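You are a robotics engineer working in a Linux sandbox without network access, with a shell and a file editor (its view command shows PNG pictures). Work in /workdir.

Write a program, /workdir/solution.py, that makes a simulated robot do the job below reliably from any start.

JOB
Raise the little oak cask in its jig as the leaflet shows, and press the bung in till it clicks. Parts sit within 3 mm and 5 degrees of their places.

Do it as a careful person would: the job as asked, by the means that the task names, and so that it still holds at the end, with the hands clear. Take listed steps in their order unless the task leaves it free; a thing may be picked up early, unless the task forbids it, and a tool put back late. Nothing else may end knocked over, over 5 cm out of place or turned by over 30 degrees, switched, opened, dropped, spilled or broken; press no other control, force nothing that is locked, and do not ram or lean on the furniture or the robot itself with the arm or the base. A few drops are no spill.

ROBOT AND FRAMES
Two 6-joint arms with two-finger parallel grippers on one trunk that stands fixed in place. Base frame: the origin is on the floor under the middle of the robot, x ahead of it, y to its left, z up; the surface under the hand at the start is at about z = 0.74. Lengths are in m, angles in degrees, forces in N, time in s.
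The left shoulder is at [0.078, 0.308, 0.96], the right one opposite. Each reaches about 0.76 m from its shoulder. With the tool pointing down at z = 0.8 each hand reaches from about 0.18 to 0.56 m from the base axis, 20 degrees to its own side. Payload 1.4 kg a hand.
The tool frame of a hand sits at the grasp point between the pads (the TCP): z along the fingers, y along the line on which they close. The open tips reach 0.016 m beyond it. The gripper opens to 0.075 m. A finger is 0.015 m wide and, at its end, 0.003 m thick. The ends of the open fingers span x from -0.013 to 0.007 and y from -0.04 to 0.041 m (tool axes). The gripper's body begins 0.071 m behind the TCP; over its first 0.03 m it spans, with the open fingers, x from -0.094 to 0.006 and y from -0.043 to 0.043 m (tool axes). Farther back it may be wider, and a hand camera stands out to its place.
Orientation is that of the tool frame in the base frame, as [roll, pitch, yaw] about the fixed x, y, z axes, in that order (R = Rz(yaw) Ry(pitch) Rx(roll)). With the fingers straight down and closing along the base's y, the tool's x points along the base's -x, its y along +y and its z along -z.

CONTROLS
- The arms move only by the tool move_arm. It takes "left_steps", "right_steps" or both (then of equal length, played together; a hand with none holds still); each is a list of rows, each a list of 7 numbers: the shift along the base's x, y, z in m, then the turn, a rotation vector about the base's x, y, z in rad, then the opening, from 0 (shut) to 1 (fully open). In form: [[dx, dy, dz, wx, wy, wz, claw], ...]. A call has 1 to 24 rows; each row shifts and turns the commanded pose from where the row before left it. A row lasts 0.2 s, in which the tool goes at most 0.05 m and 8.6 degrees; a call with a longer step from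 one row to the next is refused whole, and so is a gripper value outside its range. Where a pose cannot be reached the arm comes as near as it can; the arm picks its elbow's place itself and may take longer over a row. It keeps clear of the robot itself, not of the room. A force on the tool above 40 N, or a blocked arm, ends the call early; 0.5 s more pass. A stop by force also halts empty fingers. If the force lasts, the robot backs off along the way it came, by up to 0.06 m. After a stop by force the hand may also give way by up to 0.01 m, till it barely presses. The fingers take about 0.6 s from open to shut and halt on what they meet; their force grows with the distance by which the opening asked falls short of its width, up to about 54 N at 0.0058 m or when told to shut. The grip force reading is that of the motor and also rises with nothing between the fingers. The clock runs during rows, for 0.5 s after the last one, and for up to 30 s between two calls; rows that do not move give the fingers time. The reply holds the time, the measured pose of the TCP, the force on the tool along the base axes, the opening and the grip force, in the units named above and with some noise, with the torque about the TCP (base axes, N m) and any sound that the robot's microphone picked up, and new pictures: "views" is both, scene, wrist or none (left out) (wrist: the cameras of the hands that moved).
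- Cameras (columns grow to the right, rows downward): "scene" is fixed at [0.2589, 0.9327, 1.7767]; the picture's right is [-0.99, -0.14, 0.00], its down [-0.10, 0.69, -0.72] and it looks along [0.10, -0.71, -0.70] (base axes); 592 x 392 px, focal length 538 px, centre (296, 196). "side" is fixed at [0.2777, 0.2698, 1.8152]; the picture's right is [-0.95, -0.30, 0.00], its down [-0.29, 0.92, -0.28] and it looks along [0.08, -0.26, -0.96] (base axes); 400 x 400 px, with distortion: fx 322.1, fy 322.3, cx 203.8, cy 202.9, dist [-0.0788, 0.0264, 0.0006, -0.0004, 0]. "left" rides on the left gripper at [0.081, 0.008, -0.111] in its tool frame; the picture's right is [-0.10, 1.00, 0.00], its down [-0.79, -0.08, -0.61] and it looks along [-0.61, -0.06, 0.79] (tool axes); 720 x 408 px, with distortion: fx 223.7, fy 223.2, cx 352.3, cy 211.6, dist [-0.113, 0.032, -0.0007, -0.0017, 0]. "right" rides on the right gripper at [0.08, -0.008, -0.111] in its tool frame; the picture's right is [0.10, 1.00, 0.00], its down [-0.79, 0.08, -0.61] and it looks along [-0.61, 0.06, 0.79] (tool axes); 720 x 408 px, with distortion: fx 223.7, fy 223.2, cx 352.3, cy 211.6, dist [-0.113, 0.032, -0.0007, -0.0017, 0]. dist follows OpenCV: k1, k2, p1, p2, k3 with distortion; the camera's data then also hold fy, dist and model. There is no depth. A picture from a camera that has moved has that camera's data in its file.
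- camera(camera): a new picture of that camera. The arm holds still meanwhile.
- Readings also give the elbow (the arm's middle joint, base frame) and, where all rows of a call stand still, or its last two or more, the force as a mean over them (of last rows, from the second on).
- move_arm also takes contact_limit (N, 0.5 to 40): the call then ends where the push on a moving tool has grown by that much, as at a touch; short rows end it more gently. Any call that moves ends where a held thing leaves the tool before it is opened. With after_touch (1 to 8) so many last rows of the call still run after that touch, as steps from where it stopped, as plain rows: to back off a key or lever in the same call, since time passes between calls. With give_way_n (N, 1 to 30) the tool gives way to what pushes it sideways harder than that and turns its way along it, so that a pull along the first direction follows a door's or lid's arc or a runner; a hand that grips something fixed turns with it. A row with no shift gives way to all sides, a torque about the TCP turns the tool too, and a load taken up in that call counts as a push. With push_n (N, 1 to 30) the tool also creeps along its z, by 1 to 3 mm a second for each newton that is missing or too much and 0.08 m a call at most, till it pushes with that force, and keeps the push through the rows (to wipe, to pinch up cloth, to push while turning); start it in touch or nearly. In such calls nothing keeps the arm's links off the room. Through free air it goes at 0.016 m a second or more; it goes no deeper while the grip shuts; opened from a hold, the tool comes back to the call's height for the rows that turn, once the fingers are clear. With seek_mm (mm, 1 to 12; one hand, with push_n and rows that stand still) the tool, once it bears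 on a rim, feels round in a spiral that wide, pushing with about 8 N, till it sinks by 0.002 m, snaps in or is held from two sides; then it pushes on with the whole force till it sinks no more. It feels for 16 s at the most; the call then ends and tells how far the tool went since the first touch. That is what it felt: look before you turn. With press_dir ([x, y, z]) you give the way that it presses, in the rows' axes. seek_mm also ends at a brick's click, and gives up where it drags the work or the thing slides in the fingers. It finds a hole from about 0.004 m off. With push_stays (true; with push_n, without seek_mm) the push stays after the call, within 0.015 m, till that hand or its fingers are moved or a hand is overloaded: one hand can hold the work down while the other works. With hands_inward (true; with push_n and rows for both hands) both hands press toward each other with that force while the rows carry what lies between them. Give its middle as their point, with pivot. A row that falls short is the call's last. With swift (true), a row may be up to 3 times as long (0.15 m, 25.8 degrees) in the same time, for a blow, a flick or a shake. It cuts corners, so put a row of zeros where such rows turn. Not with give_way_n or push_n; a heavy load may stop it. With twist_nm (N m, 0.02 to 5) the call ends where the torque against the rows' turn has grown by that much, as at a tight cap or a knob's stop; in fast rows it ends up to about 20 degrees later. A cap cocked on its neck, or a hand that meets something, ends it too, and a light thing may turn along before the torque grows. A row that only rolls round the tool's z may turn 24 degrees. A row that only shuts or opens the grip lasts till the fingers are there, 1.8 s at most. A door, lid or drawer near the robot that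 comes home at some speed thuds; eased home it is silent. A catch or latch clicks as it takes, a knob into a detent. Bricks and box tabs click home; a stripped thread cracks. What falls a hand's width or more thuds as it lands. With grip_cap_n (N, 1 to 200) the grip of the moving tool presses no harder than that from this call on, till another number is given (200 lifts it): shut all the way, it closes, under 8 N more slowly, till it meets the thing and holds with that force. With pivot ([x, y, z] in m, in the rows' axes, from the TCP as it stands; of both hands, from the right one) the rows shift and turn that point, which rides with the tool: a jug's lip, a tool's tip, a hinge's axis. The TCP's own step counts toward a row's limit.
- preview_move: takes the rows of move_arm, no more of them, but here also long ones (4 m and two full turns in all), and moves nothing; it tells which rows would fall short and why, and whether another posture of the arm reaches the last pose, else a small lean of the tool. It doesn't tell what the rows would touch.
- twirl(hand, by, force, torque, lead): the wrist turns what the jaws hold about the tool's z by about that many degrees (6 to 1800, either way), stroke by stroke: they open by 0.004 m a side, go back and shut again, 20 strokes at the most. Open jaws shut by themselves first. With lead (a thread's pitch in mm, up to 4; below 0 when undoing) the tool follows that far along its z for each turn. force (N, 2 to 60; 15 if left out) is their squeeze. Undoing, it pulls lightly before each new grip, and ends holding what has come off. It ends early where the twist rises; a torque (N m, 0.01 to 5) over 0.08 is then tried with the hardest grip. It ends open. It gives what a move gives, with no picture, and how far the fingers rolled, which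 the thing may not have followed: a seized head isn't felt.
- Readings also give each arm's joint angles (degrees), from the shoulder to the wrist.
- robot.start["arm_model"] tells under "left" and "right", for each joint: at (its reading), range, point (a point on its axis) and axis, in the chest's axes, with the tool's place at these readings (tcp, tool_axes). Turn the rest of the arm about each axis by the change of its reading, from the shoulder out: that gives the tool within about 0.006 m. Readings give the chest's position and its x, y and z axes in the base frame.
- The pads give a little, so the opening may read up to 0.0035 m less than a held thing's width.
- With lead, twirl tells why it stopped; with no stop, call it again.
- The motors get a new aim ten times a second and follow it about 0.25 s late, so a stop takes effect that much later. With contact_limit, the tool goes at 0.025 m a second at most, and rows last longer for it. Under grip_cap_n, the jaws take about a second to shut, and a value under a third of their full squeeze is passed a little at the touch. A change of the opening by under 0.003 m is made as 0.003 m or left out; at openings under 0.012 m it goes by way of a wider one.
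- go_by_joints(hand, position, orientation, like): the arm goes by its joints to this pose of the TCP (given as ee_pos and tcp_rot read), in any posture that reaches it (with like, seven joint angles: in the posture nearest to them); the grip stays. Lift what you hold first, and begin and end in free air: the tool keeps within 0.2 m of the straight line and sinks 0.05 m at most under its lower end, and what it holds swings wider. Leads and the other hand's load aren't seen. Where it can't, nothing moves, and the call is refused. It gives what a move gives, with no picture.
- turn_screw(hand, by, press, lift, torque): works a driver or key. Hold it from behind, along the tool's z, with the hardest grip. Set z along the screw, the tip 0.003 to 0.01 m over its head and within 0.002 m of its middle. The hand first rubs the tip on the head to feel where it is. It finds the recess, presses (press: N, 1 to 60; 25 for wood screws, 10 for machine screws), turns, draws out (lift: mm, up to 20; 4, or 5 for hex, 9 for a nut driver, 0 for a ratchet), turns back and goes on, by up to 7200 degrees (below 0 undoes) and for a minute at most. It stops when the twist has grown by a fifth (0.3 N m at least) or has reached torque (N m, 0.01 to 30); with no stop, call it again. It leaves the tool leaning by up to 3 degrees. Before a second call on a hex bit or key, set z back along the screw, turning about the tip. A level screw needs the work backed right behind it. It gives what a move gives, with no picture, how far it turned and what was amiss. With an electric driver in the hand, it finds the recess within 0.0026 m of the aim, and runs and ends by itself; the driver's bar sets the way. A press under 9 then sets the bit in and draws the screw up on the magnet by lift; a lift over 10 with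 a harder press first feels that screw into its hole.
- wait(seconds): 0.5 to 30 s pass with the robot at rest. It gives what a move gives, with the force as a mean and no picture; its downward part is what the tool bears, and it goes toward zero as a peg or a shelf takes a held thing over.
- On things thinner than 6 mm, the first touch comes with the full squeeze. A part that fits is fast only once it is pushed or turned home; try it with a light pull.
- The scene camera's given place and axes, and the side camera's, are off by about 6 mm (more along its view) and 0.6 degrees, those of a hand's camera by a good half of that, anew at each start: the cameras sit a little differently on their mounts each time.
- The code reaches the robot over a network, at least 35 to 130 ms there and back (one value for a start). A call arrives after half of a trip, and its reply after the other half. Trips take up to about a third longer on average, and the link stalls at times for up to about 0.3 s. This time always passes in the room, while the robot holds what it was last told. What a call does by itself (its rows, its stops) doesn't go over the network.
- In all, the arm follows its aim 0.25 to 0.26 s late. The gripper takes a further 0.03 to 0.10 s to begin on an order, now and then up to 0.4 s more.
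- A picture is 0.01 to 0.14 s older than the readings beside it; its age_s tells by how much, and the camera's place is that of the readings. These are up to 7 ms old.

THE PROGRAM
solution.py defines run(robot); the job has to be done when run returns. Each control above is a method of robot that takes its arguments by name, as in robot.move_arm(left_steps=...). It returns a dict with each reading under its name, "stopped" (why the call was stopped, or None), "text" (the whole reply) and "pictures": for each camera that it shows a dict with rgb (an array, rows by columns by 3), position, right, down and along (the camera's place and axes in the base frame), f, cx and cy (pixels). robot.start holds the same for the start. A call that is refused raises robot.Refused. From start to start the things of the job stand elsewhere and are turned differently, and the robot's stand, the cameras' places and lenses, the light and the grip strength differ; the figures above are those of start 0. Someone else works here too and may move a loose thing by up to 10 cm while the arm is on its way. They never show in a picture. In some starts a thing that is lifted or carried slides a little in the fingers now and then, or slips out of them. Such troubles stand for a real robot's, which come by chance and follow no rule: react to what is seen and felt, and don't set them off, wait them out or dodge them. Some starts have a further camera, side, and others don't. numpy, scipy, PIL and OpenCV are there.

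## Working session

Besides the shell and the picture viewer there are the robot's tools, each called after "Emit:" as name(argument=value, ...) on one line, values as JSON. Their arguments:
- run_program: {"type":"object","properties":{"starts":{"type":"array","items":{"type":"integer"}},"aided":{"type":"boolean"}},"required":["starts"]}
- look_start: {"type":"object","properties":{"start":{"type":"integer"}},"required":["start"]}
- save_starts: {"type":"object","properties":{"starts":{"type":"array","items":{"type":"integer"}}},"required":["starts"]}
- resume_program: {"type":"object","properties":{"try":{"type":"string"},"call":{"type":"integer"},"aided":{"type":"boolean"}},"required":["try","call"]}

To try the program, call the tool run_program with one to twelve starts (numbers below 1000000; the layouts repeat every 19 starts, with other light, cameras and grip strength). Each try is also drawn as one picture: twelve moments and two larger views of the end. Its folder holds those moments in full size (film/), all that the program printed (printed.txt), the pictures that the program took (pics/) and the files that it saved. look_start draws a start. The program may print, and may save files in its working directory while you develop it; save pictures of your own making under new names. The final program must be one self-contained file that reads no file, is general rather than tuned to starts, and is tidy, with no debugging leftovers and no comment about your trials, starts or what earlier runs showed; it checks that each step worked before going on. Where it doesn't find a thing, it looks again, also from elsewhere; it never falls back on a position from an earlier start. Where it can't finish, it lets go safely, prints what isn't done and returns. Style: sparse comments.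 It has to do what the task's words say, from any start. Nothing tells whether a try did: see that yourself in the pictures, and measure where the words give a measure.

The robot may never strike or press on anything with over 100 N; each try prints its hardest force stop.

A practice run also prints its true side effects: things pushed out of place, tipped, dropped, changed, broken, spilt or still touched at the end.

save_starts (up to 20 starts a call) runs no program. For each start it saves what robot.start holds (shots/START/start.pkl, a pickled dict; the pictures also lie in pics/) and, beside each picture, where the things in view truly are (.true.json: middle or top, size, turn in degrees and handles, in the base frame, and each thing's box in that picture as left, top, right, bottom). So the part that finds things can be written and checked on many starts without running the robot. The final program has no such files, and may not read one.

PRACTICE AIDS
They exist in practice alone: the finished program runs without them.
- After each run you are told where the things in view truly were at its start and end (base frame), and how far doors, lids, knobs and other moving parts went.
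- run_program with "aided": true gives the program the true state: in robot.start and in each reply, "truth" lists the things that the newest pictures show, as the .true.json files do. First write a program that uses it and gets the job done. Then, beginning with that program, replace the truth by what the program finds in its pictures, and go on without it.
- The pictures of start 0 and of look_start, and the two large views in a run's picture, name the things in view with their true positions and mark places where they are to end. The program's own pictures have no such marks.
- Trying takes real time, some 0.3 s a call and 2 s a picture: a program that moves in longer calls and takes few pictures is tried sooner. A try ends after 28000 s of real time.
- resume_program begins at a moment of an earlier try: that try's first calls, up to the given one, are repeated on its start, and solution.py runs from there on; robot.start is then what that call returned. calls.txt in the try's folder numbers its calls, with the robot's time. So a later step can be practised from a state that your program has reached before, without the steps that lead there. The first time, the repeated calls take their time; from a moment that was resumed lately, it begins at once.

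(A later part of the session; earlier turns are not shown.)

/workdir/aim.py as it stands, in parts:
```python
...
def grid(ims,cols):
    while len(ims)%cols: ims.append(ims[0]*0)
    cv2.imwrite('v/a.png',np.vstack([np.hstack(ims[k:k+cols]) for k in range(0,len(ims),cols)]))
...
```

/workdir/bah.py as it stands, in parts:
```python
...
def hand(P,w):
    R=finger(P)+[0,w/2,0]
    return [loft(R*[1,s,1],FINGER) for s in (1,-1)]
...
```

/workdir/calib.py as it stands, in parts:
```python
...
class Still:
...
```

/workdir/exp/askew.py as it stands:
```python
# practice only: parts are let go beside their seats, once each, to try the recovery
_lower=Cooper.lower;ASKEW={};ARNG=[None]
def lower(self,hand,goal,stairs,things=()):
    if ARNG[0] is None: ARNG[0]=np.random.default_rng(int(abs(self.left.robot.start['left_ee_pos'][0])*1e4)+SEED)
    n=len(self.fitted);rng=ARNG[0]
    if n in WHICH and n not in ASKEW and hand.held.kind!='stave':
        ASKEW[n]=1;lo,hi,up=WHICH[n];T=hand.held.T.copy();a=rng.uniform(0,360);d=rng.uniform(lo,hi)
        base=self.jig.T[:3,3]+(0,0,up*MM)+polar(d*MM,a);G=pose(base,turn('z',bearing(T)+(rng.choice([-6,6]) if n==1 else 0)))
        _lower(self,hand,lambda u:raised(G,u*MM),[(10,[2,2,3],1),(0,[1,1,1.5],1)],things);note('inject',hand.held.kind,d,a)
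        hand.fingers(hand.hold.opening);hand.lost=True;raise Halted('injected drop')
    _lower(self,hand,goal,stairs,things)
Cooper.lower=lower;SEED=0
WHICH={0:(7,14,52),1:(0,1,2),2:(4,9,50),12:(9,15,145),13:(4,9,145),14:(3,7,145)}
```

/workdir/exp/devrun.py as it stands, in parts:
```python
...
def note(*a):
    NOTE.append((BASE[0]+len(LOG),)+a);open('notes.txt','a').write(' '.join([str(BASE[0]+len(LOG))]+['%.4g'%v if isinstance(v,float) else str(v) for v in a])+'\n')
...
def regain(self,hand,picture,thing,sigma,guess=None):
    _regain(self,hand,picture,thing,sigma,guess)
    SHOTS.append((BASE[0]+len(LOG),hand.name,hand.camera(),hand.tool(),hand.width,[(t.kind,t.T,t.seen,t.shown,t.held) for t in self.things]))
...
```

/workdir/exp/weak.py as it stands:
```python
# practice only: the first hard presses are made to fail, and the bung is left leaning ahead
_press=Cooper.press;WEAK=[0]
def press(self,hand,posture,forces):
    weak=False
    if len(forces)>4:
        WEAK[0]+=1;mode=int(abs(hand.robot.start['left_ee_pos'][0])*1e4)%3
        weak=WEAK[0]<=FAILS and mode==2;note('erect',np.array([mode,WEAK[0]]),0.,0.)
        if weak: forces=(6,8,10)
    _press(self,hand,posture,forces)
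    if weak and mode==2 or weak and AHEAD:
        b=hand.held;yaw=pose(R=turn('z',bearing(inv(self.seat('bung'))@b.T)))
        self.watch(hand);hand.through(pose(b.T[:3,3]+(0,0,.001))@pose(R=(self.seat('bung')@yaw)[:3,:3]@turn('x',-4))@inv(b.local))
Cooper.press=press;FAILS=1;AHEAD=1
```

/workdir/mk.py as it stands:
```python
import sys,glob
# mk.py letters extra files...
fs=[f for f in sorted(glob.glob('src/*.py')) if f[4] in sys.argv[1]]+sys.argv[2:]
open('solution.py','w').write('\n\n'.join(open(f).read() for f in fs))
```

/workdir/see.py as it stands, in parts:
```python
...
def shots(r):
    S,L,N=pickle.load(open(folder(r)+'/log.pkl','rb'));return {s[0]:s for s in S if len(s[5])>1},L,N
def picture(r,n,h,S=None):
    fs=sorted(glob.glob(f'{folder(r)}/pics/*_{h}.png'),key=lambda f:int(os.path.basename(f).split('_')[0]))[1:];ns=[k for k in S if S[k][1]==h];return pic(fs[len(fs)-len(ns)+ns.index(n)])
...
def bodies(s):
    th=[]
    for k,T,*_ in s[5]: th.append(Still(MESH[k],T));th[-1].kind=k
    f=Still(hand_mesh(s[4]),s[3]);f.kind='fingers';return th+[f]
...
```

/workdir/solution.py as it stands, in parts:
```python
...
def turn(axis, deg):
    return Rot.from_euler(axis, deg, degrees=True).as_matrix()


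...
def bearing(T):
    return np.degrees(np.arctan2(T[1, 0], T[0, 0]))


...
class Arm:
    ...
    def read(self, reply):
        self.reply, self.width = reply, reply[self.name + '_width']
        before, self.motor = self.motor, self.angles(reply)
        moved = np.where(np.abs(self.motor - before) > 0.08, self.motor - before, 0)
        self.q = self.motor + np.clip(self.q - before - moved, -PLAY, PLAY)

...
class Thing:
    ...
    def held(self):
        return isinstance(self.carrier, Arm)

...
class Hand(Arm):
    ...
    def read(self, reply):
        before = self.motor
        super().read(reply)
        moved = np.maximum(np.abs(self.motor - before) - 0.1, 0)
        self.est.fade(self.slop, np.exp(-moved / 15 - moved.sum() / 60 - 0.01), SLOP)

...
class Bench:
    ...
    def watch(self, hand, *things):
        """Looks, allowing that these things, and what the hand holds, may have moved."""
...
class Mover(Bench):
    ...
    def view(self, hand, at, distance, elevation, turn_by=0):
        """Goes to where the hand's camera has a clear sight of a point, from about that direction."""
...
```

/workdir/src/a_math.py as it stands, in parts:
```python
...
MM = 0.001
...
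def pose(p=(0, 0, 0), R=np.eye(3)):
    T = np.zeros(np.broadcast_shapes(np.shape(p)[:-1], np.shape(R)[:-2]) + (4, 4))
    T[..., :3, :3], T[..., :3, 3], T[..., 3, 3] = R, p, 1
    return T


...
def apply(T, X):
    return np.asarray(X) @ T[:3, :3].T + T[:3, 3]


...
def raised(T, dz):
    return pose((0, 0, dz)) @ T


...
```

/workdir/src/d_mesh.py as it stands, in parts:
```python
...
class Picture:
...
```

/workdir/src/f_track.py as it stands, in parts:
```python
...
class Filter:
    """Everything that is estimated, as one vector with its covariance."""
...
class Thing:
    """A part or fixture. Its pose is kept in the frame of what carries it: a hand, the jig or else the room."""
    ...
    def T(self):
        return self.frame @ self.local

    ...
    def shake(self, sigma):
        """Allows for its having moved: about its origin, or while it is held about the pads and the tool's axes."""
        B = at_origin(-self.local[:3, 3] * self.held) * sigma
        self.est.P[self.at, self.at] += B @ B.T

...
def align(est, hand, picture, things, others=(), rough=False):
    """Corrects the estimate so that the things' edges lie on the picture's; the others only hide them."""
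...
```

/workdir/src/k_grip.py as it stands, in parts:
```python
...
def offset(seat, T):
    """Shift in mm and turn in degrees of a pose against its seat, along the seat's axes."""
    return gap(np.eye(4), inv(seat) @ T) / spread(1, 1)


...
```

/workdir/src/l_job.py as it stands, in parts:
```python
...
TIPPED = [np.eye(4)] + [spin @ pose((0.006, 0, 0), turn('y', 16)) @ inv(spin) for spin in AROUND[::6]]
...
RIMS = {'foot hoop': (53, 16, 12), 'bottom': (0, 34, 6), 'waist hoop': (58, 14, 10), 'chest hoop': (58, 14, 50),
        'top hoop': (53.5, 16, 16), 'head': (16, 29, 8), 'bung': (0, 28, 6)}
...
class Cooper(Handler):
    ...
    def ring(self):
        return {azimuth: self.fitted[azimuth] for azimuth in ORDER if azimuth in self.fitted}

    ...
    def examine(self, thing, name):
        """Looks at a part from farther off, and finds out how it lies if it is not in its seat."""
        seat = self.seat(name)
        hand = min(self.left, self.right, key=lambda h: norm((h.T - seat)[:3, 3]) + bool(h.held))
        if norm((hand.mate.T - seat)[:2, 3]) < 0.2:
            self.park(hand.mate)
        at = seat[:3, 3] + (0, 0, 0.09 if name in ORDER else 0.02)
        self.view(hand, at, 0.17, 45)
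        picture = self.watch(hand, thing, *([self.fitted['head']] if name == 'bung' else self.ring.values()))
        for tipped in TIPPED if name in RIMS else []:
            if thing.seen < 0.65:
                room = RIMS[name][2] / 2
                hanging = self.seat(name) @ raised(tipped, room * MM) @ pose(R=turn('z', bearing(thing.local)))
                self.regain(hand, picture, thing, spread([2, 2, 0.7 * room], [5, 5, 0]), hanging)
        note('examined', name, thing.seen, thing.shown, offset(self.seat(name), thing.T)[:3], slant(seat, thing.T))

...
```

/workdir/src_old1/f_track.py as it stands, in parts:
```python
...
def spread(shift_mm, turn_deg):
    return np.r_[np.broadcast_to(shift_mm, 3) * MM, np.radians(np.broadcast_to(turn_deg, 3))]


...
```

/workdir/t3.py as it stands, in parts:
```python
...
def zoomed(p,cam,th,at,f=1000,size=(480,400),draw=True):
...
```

```bash
cd /workdir; export OMP_NUM_THREADS=1; cat src/f_track.py; cat > t49.py <<'E'
from see import *
import time
np.set_printoptions(precision=1,suppress=True,linewidth=220)
class Cam:
    def __init__(s,est,T): s.est,s.C=est,T
    def camera(s): return s.C
    def camera_motion(s): return np.zeros((6,len(s.est.x)))
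r='037_start35';ims=[]
for n in 156,158:
  S,L,N=shots(r);s=S[n];p=picture(r,n,s[1],S);pc=Picture(p);th=bodies(s)
  jig=next(t for t in th if t.kind=='jig');others=[t for t in th if not(t.kind=='large hoop' and t.T[2,3]>.77)]
  seat=jig.T@pose((0,0,.036))
  for up in 5,0,-5:
    for k,tp in enumerate(TIPPED):
      est=Filter();cam=Cam(est,s[2]);t0=time.time()
      t=Thing(est,'large hoop',seat@raised(tp,up*MM),spread([2,2,3.5],[5,5,0]));a=[]
      for _ in range(3):
        align(est,cam,pc,[t],others,rough=True);a.append(t.seen);t.shake(spread(2,3))
      print(n,up,k,np.array(a)*100,t.shown,offset(seat,t.T),apply(t.T,(0,0,.007))*1000,'%.1fs'%(time.time()-t0))
      if up==0 and k==0: ims.append(zoomed(p,s[2],[Still(t.mesh,t.T)]+others,seat[:3,3],500))
grid(ims,2)
E
python3 t49.py
```

```text
def at_origin(p):
    """Turns a shift and turn about the point p into the same motion about the origin."""
    A = np.eye(6)
    A[:3, 3:] = np.cross(p, np.eye(3)).T
    return A


def both(R):
    return np.kron(np.eye(2), R)


class Filter:
    """Everything that is estimated, as one vector with its covariance."""

    def __init__(self):
        self.x, self.P = np.zeros(0), np.zeros((0, 0))

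    def add(self, sigma):
        n, k = len(self.x), len(sigma)
        self.x, self.P = np.pad(self.x, (0, k)), np.pad(self.P, (0, k))
        self.reset(slice(n, n + k), sigma)
        return slice(n, n + k)

    def reset(self, at, sigma, follows=0):
        """Begins some values anew; their errors may follow those of the others."""
        A = np.eye(len(self.x))
        A[at] = follows
        self.x[at], self.P = 0, A @ self.P @ A.T
        self.loosen(at, sigma)

    def loosen(self, at, sigma):
        self.P[at, at] += np.diag(np.square(sigma))

    def fade(self, at, keep, sigma):
        self.x[at] *= keep
        self.P[at] *= keep[:, None]
        self.P[:, at] *= keep
        self.loosen(at, sigma * np.sqrt(1 - keep ** 2))


class Thing:
    """A part or fixture. Its pose is kept in the frame of what carries it: a hand, the jig or else the room."""

    def __init__(self, est, kind, T, sigma):
        self.est, self.kind, self.mesh = est, kind, MESH[kind]
        self.rest, self.carrier, self.play, self.at = T, None, None, est.add(sigma)
        self.seen, self.shown = 0.0, 0

    @property
    def held(self):
        return isinstance(self.carrier, Arm)

    @property
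    def hidden(self):
        return self.shown < 10

    @property
    def frame(self):
        return self.carrier.T if self.carrier else np.eye(4)

    @property
    def local(self):
        return nudge(self.rest, self.est.x[self.at])

    @property
    def T(self):
        return self.frame @ self.local

    def put(self, T, sigma, carrier=None, follows=None):
        """Sets the pose; its error may follow the motion of something in the room."""
        A = 0 if follows is None else inv(at_origin(T[:3, 3])) @ follows
        self.carrier, self.play = carrier, None
        self.rest = inv(self.frame) @ T
        self.est.reset(self.at, sigma, A)

    def seat(self, T, play, carrier):
        """Takes it to lie in a seat, which it can leave only by the given play."""
        self.put(T, play, carrier)
        self.play = play

    def shake(self, sigma):
        """Allows for its having moved: about its origin, or while it is held about the pads and the tool's axes."""
        B = at_origin(-self.local[:3, 3] * self.held) * sigma
        self.est.P[self.at, self.at] += B @ B.T

    def stir(self):
        """Allows for what it may have done between two pictures."""
        if self.play is not None:
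            self.est.fade(self.at, np.full(6, 0.9), self.play)
        else:
            self.shake(spread(0.15, 0.3) if self.held else spread([0.4, 0.4, 0.1], 0.3))

    def motion(self):
        J = self.carrier.motion() if self.carrier else np.zeros((6, len(self.est.x)))
        J[:, self.at] = at_origin(self.T[:3, 3]) @ both(self.frame[:3, :3])
        return J


class Fingers:
    kind = 'fingers'

    def __init__(self, hand):
        self.mesh, self.T, self.motion = hand_mesh(hand.width), hand.tool(), hand.motion


def pixel_gradient(lens, camera, points, T):
    """How far each edge point moves along its normal for a small motion of its body."""
    X = apply(T, points['X'])
    P = apply(inv(camera), X)
    uv = lens.pixels(P)
    G = np.stack([((lens.pixels(P + 1e-6 * e) - uv) * points['normal']).sum(1) for e in camera[:3, :3]], 1) / 1e-6
    return np.c_[G, np.cross(X, G)], ((uv - points['uv']) * points['normal']).sum(1)


def suit(tone, uv, normal, step, beside):
    return likeness(sample(tone, uv + beside * normal) - sample(tone, uv - beside * normal), step).mean(-1)


def hunt(picture, camera, mesh, start, half, step=0.003, few=50):
    """The best shift of a mesh on a level plane, up to half each way, and how well it suits the picture there."""
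    points = Scene(picture.lens, camera, [(mesh, start)]).outline(0)
    if len(points['X']) < 12:
        return 0.0, start
    points = select(points, np.linspace(0, len(points['X']) - 1, few).astype(int))
    span = np.arange(-half, half + step / 2, step)
    shifts = box(span, span, [0])
    X = apply(inv(camera) @ start, points['X']) + (shifts @ camera[:3, :3])[:, None]
    merit = suit(picture.tone, picture.lens.pixels(X.astype('f4')), points['normal'], points['step'], 2)
    return merit.max(), pose(shifts[merit.argmax()]) @ start


def search(est, hand, picture, things, others=()):
    """Moves the estimate, as far as the first thing's place is in doubt, to where the edges suit the picture best."""
    camera, rng = hand.camera(), np.random.default_rng(0)
    scene = Scene(picture.lens, camera, [(b.mesh, b.T) for b in list(things) + list(others)])
    motions = [thing.motion() - hand.camera_motion() for thing in things]
    w, U = np.linalg.eigh(motions[0] @ est.P @ motions[0].T)
    basis = est.P @ motions[0].T @ U / np.sqrt(w + 1e-12)
    found = []
    for i, (thing, J) in enumerate(zip(things, motions)):
        points = scene.outline(i, 4.0)
        X = apply(thing.T, points['X'])
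        shifts = [J[:3] @ b + np.cross(J[3:] @ b, X) for b in basis.T]
        found.append((apply(inv(camera), X), np.stack(shifts, 1) @ camera[:3, :3], points['normal'], points['step']))
    X, shifts, normal, step = map(np.concatenate, zip(*found))
    if len(X) < 10:
        return 0.0
    tries, width = np.zeros((1, 6)), 1.3
    for count, beside, few in ((3000, 4, 120), (1200, 3, 200), (600, 2, 300), (300, 1.5, 300)):
        k = slice(None, None, len(X) // few + 1)
        tries = np.r_[tries, tries[rng.integers(len(tries), size=count)] + width * rng.normal(size=(count, 6))]
        uv = picture.lens.pixels(X[k] + np.tensordot(tries, shifts[k], (1, 1)))
        tone = cv2.GaussianBlur(picture.tone, (0, 0), beside / 3)
        merit = suit(tone, uv, normal[k], step[k], beside) - 0.002 * (tries ** 2).sum(1)
        tries, width = tries[np.argsort(-merit)[:count // 60]], width * 0.35
    est.x = est.x + basis @ tries[0]
    return merit.max()


def align(est, hand, picture, things, others=(), rough=False):
    """Corrects the estimate so that the things' edges lie on the picture's; the others only hide them."""
    x0, P = est.x.copy(), est.P
    if rough:
        search(est, hand, picture, things, others)
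    for limit in (7, 4, 2.5, 2):
        bodies = list(things) + list(others)
        camera = hand.camera()
        scene = Scene(picture.lens, camera, [(b.mesh, b.T) for b in bodies])
        found = []
        for i, thing in enumerate(things):
            points = scene.outline(i)
            thing.shown, thing.seen = len(points['X']), 0.0
            if thing.shown > 5:
                J = thing.motion() - hand.camera_motion()
                G = pixel_gradient(picture.lens, camera, points, thing.T)[0]
                doubt = np.sqrt(np.percentile(np.einsum('ni,ij,nj->n', G, J @ P @ J.T, G), 80))
                reach = min(limit, 2 + 2.5 * doubt)
                offset, suits = picture.edges(points, reach)
                matches = np.minimum(2 * suits, 1) * (np.abs(offset) < 1.3)
                thing.seen = np.average(matches, weights=points['border'] + 0.1)
                found.append((thing, J, G, offset, suits * np.where(points['lone'], 1, 0.3), reach))
        step, total = np.zeros(len(x0)), np.zeros_like(P)
        for scale in (0.7, 0.4, 0.3):
            total, pull = np.zeros_like(P), np.zeros(len(x0))
            for thing, J, G, offset, weight, reach in found:
                w = weight / (1 + ((offset - G @ (J @ step)) / (scale * reach)) ** 2) ** 2 / (0.5 + 0.15 * reach) ** 2
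                A = at_origin(thing.T[:3, 3]) * spread(0.12, 0.1)
                H = G.T @ (G * w[:, None])
                soften = inv(np.eye(6) + H @ A @ A.T)
                total += J.T @ soften @ H @ J
                pull += J.T @ soften @ G.T @ (w * offset)
            step = np.linalg.solve(np.eye(len(x0)) + P @ total, P @ pull + x0 - est.x)
        est.x = est.x + step
    after = np.linalg.solve(np.eye(len(x0)) + P @ total, P)
    est.P = (after + after.T) / 2
156 5 0 [32.9 31.6 33.8] 378 [-5.6  5.1 13.3 -3.8  9.3 -0.5] [532.9 -43.8 812.2] 0.5s
156 5 1 [31.2 31.8 95.3] 314 [-10.2  -1.8  -4.6  -2.   23.6   1. ] [529.9 -50.9 793.8] 0.4s
156 5 2 [32.2 32.5 33.4] 348 [ 4.5  5.   3.8 -2.3  5.2  1. ] [542.5 -44.  802.7] 0.4s
156 5 3 [18.1 20.2 23.1] 388 [-6.7  4.  16.1  1.6 -5.6  0.9] [529.9 -45.5 815.1] 0.5s
156 5 4 [27.1 29.1 27. ] 387 [-8.3  3.6 10.2  3.2  1.   1.4] [529.2 -46.1 809.2] 0.5s
156 5 5 [17.5 20.5 22.8] 332 [  1.4 -12.1   7.3  14.9  -5.3  -1.8] [538.2 -63.2 806. ] 0.5s
156 5 6 [31.8 95.9 95. ] 312 [-10.4  -1.8  -4.5  -2.   23.6   0.9] [529.8 -50.9 793.9] 0.5s
156 0 0 [38.7 95.2 95.7] 310 [-10.4  -1.8  -4.5  -2.1  23.6   0.6] [529.8 -50.9 794. ] 0.4s
156 0 1 [33.6 29.1 94.4] 305 [-10.3  -1.8  -4.5  -1.   23.6   6.1] [529.9 -50.9 793.9] 0.4s
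156 0 2 [32.2 32.9 32.8] 352 [ 6.4  5.8  2.2 -1.6  4.4  1. ] [544.2 -43.4 801.2] 0.4s
156 0 3 [16.8 18.6 15.6] 316 [ -3.5   6.    6.5  -9.  -10.    2. ] [532.6 -42.3 805.3] 0.4s
156 0 4 [18.4 22.3 21.2] 367 [-5.8 -0.4  5.4 -1.6  0.   0.9] [531.6 -49.6 804.4] 0.4s
156 0 5 [20.  19.6 19.4] 329 [  0.8 -11.3   1.3  10.1   0.8  -0.2] [538.3 -61.8 800.2] 0.4s
156 0 6 [23.3 58.2 68.9] 182 [ -8.8  -2.2 -18.8   3.3  28.8   2.3] [532.  -51.9 779.4] 0.4s
156 -5 0 [36.4 95.5 93.8] 311 [-10.3  -1.8  -4.5  -2.1  23.6   0.4] [529.8 -50.9 793.9] 0.5s
156 -5 1 [53.8 53.9 55.2] 229 [  1.7  -2.7 -18.5  -1.5  20.8  -0. ] [541.6 -51.9 780. ] 0.4s
156 -5 2 [21.  17.  20.6] 347 [ 1.   1.5 -2.   3.2 -4.9  0.2] [537.8 -48.3 796.9] 0.4s
156 -5 3 [16.6 18.5 17.7] 296 [ -2.4   7.    4.4  -9.3 -11.2   0.2] [533.6 -41.2 803.2] 0.4s
156 -5 4 [26.  28.4 26.4] 265 [-12.6  -2.3  -3.1  -6.6  -9.7  -1.9] [523.6 -50.9 795.8] 0.4s
156 -5 5 [15.3 17.4 21.5] 321 [  2.1 -10.6  -4.2  12.2  -4.   -3.3] [539.  -61.4 794.6] 0.5s
156 -5 6 [56.9 53.2 52.4] 227 [  0.7  -2.5 -18.2  -1.8  21.3  -4.2] [540.6 -51.8 780.3] 0.4s
158 5 0 [90.5 92.9 90.2] 159 [-10.9  -0.9  -3.2  -1.4  23.7   0.4] [529.1 -50.1 795.2] 0.4s
158 5 1 [65.2 89.5 89.6] 153 [-10.4  -1.4  -4.1  -1.1  23.5   1.7] [529.6 -50.6 794.4] 0.4s
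158 5 2 [63.2 92.1 90. ] 158 [-11.   -0.8  -3.1  -0.7  23.8   3.5] [529.  -50.1 795.3] 0.4s
158 5 3 [26.8 32.7 55.6] 164 [-12.6   5.4   6.1   0.6  20.4  -2.3] [527.  -44.1 804.6] 0.4s
158 5 4 [35.6 74.3 93. ] 158 [-11.4  -0.5  -2.5  -0.7  23.8   1.9] [528.7 -49.8 795.9] 0.4s
158 5 5 [27.9 29.6 32.4] 146 [ 0.8 -1.8  5.2  7.2 -2.  -0.2] [537.7 -52.1 804.2] 0.4s
158 5 6 [82.3 91.3 91.4] 155 [-10.4  -1.3  -3.9  -2.   23.2  -3.6] [529.6 -50.5 794.5] 0.4s
158 0 0 [93.5 91.3 92.2] 158 [-10.8  -0.9  -3.3  -1.4  23.6   0.2] [529.2 -50.1 795.1] 0.4s
158 0 1 [67.  91.1 91.8] 152 [-10.1  -1.6  -4.4  -1.2  23.4   1.5] [529.9 -50.8 794. ] 0.4s
158 0 2 [29.2 65.8 93. ] 157 [-10.7  -0.7  -3.2  -0.4  23.5   4.1] [529.3 -50.  795.2] 0.4s
158 0 3 [28.2 34.4 38.8] 94 [ -9.5  -1.2  -0.2 -28.  -15.2  -0.7] [526.  -47.4 797.8] 0.4s
158 0 4 [32.3 35.  36.6] 146 [ -3.1   0.3   2.5   2.1 -10.6  -0.3] [532.8 -49.3 801.4] 0.4s
158 0 5 [35.  89.8 89.5] 154 [-10.5  -1.3  -3.9  -0.9  23.6   2.3] [529.5 -50.6 794.5] 0.3s
158 0 6 [68.6 86.3 92.3] 154 [-9.8 -1.8 -4.8 -1.8 23.3 -1.8] [530.2 -51.1 793.6] 0.4s
158 -5 0 [65.4 92.1 92.3] 154 [-10.4  -1.4  -4.   -1.   23.5   1.8] [529.6 -50.6 794.4] 0.4s
158 -5 1 [61.2 87.2 92.2] 160 [-9.9 -1.9 -4.9 -1.3 23.3  1. ] [530.1 -51.1 793.6] 0.4s
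158 -5 2 [27.8 63.7 93.5] 154 [-10.3  -1.1  -3.9  -0.3  23.4   4.4] [529.7 -50.4 794.5] 0.4s
158 -5 3 [34.3 35.9 38.7] 138 [-10.9   0.5 -17.1 -12.6   1.1  -0.3] [526.4 -47.4 781.7] 0.4s
158 -5 4 [33.2 90.7 90.3] 154 [-10.7  -1.1  -3.6  -0.7  23.7   3.3] [529.3 -50.3 794.8] 0.4s
158 -5 5 [37.6 38.6 41.8] 123 [ -1.2   2.2 -13.5  11.3  14.6   2.3] [537.7 -48.5 785.1] 0.4s
158 -5 6 [67.6 85.7 90.2] 153 [-9.  -3.  -6.1 -1.8 23.  -2. ] [530.9 -52.2 792.3] 0.3s
```

```bash
cd /workdir; grep -h examined runs/03[467]*/notes.txt | awk '{ $1=""; print }' | sed 's/\[.*\]//' | awk '{n=NF; printf "%s %s %.2f %s\n",$2,$3,$(n-2),$(n-1)}' | sort | awk '{print}' | column -c 200 | head -50
```

```text
bash: column: command not found
```

```bash
cd /workdir; grep -h examined runs/03[467]*/notes.txt | awk '{ $1=""; print }' | sed 's/\[.*\]//' | awk '{n=NF; printf "%s %.2f %s\n",$2,$(n-2),$(n-1)}' | sort | paste - - - - - - | head -50
```

```text
bottom 0.95 255	bottom 0.95 255	bottom 0.95 258	bottom 0.96 268	bottom 0.97 255	bottom 0.97 266
bung 0.69 53	bung 0.84 32	bung 0.85 46	bung 0.86 42	bung 0.86 43	bung 0.87 39
bung 0.89 38	bung 0.90 42	bung 0.91 33	bung 0.91 43	bung 0.91 46	bung 0.92 39
bung 0.92 39	bung 0.93 40	bung 0.93 42	bung 0.93 43	bung 0.93 46	bung 0.93 46
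bung 0.94 33	bung 0.95 37	bung 0.95 38	bung 0.95 40	bung 0.95 40	bung 0.95 41
bung 0.95 43	bung 0.95 44	bung 0.97 39	bung 0.98 41	bung 0.98 46	bung 1.00 39
foot 0.89 313	foot 0.90 292	foot 0.93 280	foot 0.93 292	foot 0.93 310	foot 0.95 292
head 0.78 279	top 0.37 267	waist 0.16 357	waist 0.52 354	waist 0.92 363	waist 0.93 302
waist 0.93 330	waist 0.94 335	waist 0.94 354	waist 0.95 306	waist 0.95 359	waist 0.96 364
waist 0.97 328	waist 0.98 289	waist 0.98 345			
```

```bash
cd /workdir; cp -r src src_old13; python3 - <<'E'
p='src/l_job.py';s=open(p).read()
old=s[s.index("        self.view(hand, at, 0.17, 45)\n        picture"):s.index("        note('examined'")]
new='''        for distance, elevation in (0.17, 45), (0.3, 65), (0.2, 55):
            self.view(hand, at, distance, elevation)
            picture = self.watch(hand, thing, *([self.fitted['head']] if name == 'bung' else self.ring.values()))
            for tipped in TIPPED if name in RIMS else []:
                if thing.seen < 0.65:
                    room = RIMS[name][2] / 2
                    hanging = self.seat(name) @ raised(tipped, room * MM) @ pose(R=turn('z', bearing(thing.local)))
                    self.regain(hand, picture, thing, spread([2, 2, 0.7 * room], [5, 5, 0]), hanging)
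            if thing.seen > 0.65:
                break
'''
s=s.replace(old,new);open(p,'w').write(s)
p='exp/askew.py';s=open(p).read()
s=s.replace("    if n in WHICH and n not in ASKEW and hand.held.kind!='stave':\n","    if n in WHICH and n not in ASKEW and hand.held.kind!='stave' and rng.uniform()>PROB[n]: ASKEW[n]=1\n    if n in WHICH and n not in ASKEW and hand.held.kind!='stave':\n")
s+="PROB={0:0,1:0,2:.5,12:.5,13:.6,14:.6}\n"
open(p,'w').write(s)
E
sed -n '/def examine/,/def unseat/p' src/l_job.py; python3 mk.py abcdefghijklmnopq exp/devrun.py exp/weak.py exp/askew.py; python3 -c "import ast;ast.parse(open('solution.py').read())"
```

```text
    def examine(self, thing, name):
        """Looks at a part from farther off, and finds out how it lies if it is not in its seat."""
        seat = self.seat(name)
        hand = min(self.left, self.right, key=lambda h: norm((h.T - seat)[:3, 3]) + bool(h.held))
        if norm((hand.mate.T - seat)[:2, 3]) < 0.2:
            self.park(hand.mate)
        at = seat[:3, 3] + (0, 0, 0.09 if name in ORDER else 0.02)
        for distance, elevation in (0.17, 45), (0.3, 65), (0.2, 55):
            self.view(hand, at, distance, elevation)
            picture = self.watch(hand, thing, *([self.fitted['head']] if name == 'bung' else self.ring.values()))
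            for tipped in TIPPED if name in RIMS else []:
                if thing.seen < 0.65:
                    room = RIMS[name][2] / 2
                    hanging = self.seat(name) @ raised(tipped, room * MM) @ pose(R=turn('z', bearing(thing.local)))
                    self.regain(hand, picture, thing, spread([2, 2, 0.7 * room], [5, 5, 0]), hanging)
            if thing.seen > 0.65:
                break
        note('examined', name, thing.seen, thing.shown, offset(self.seat(name), thing.T)[:3], slant(seat, thing.T))

    def unseat(self, name):
```

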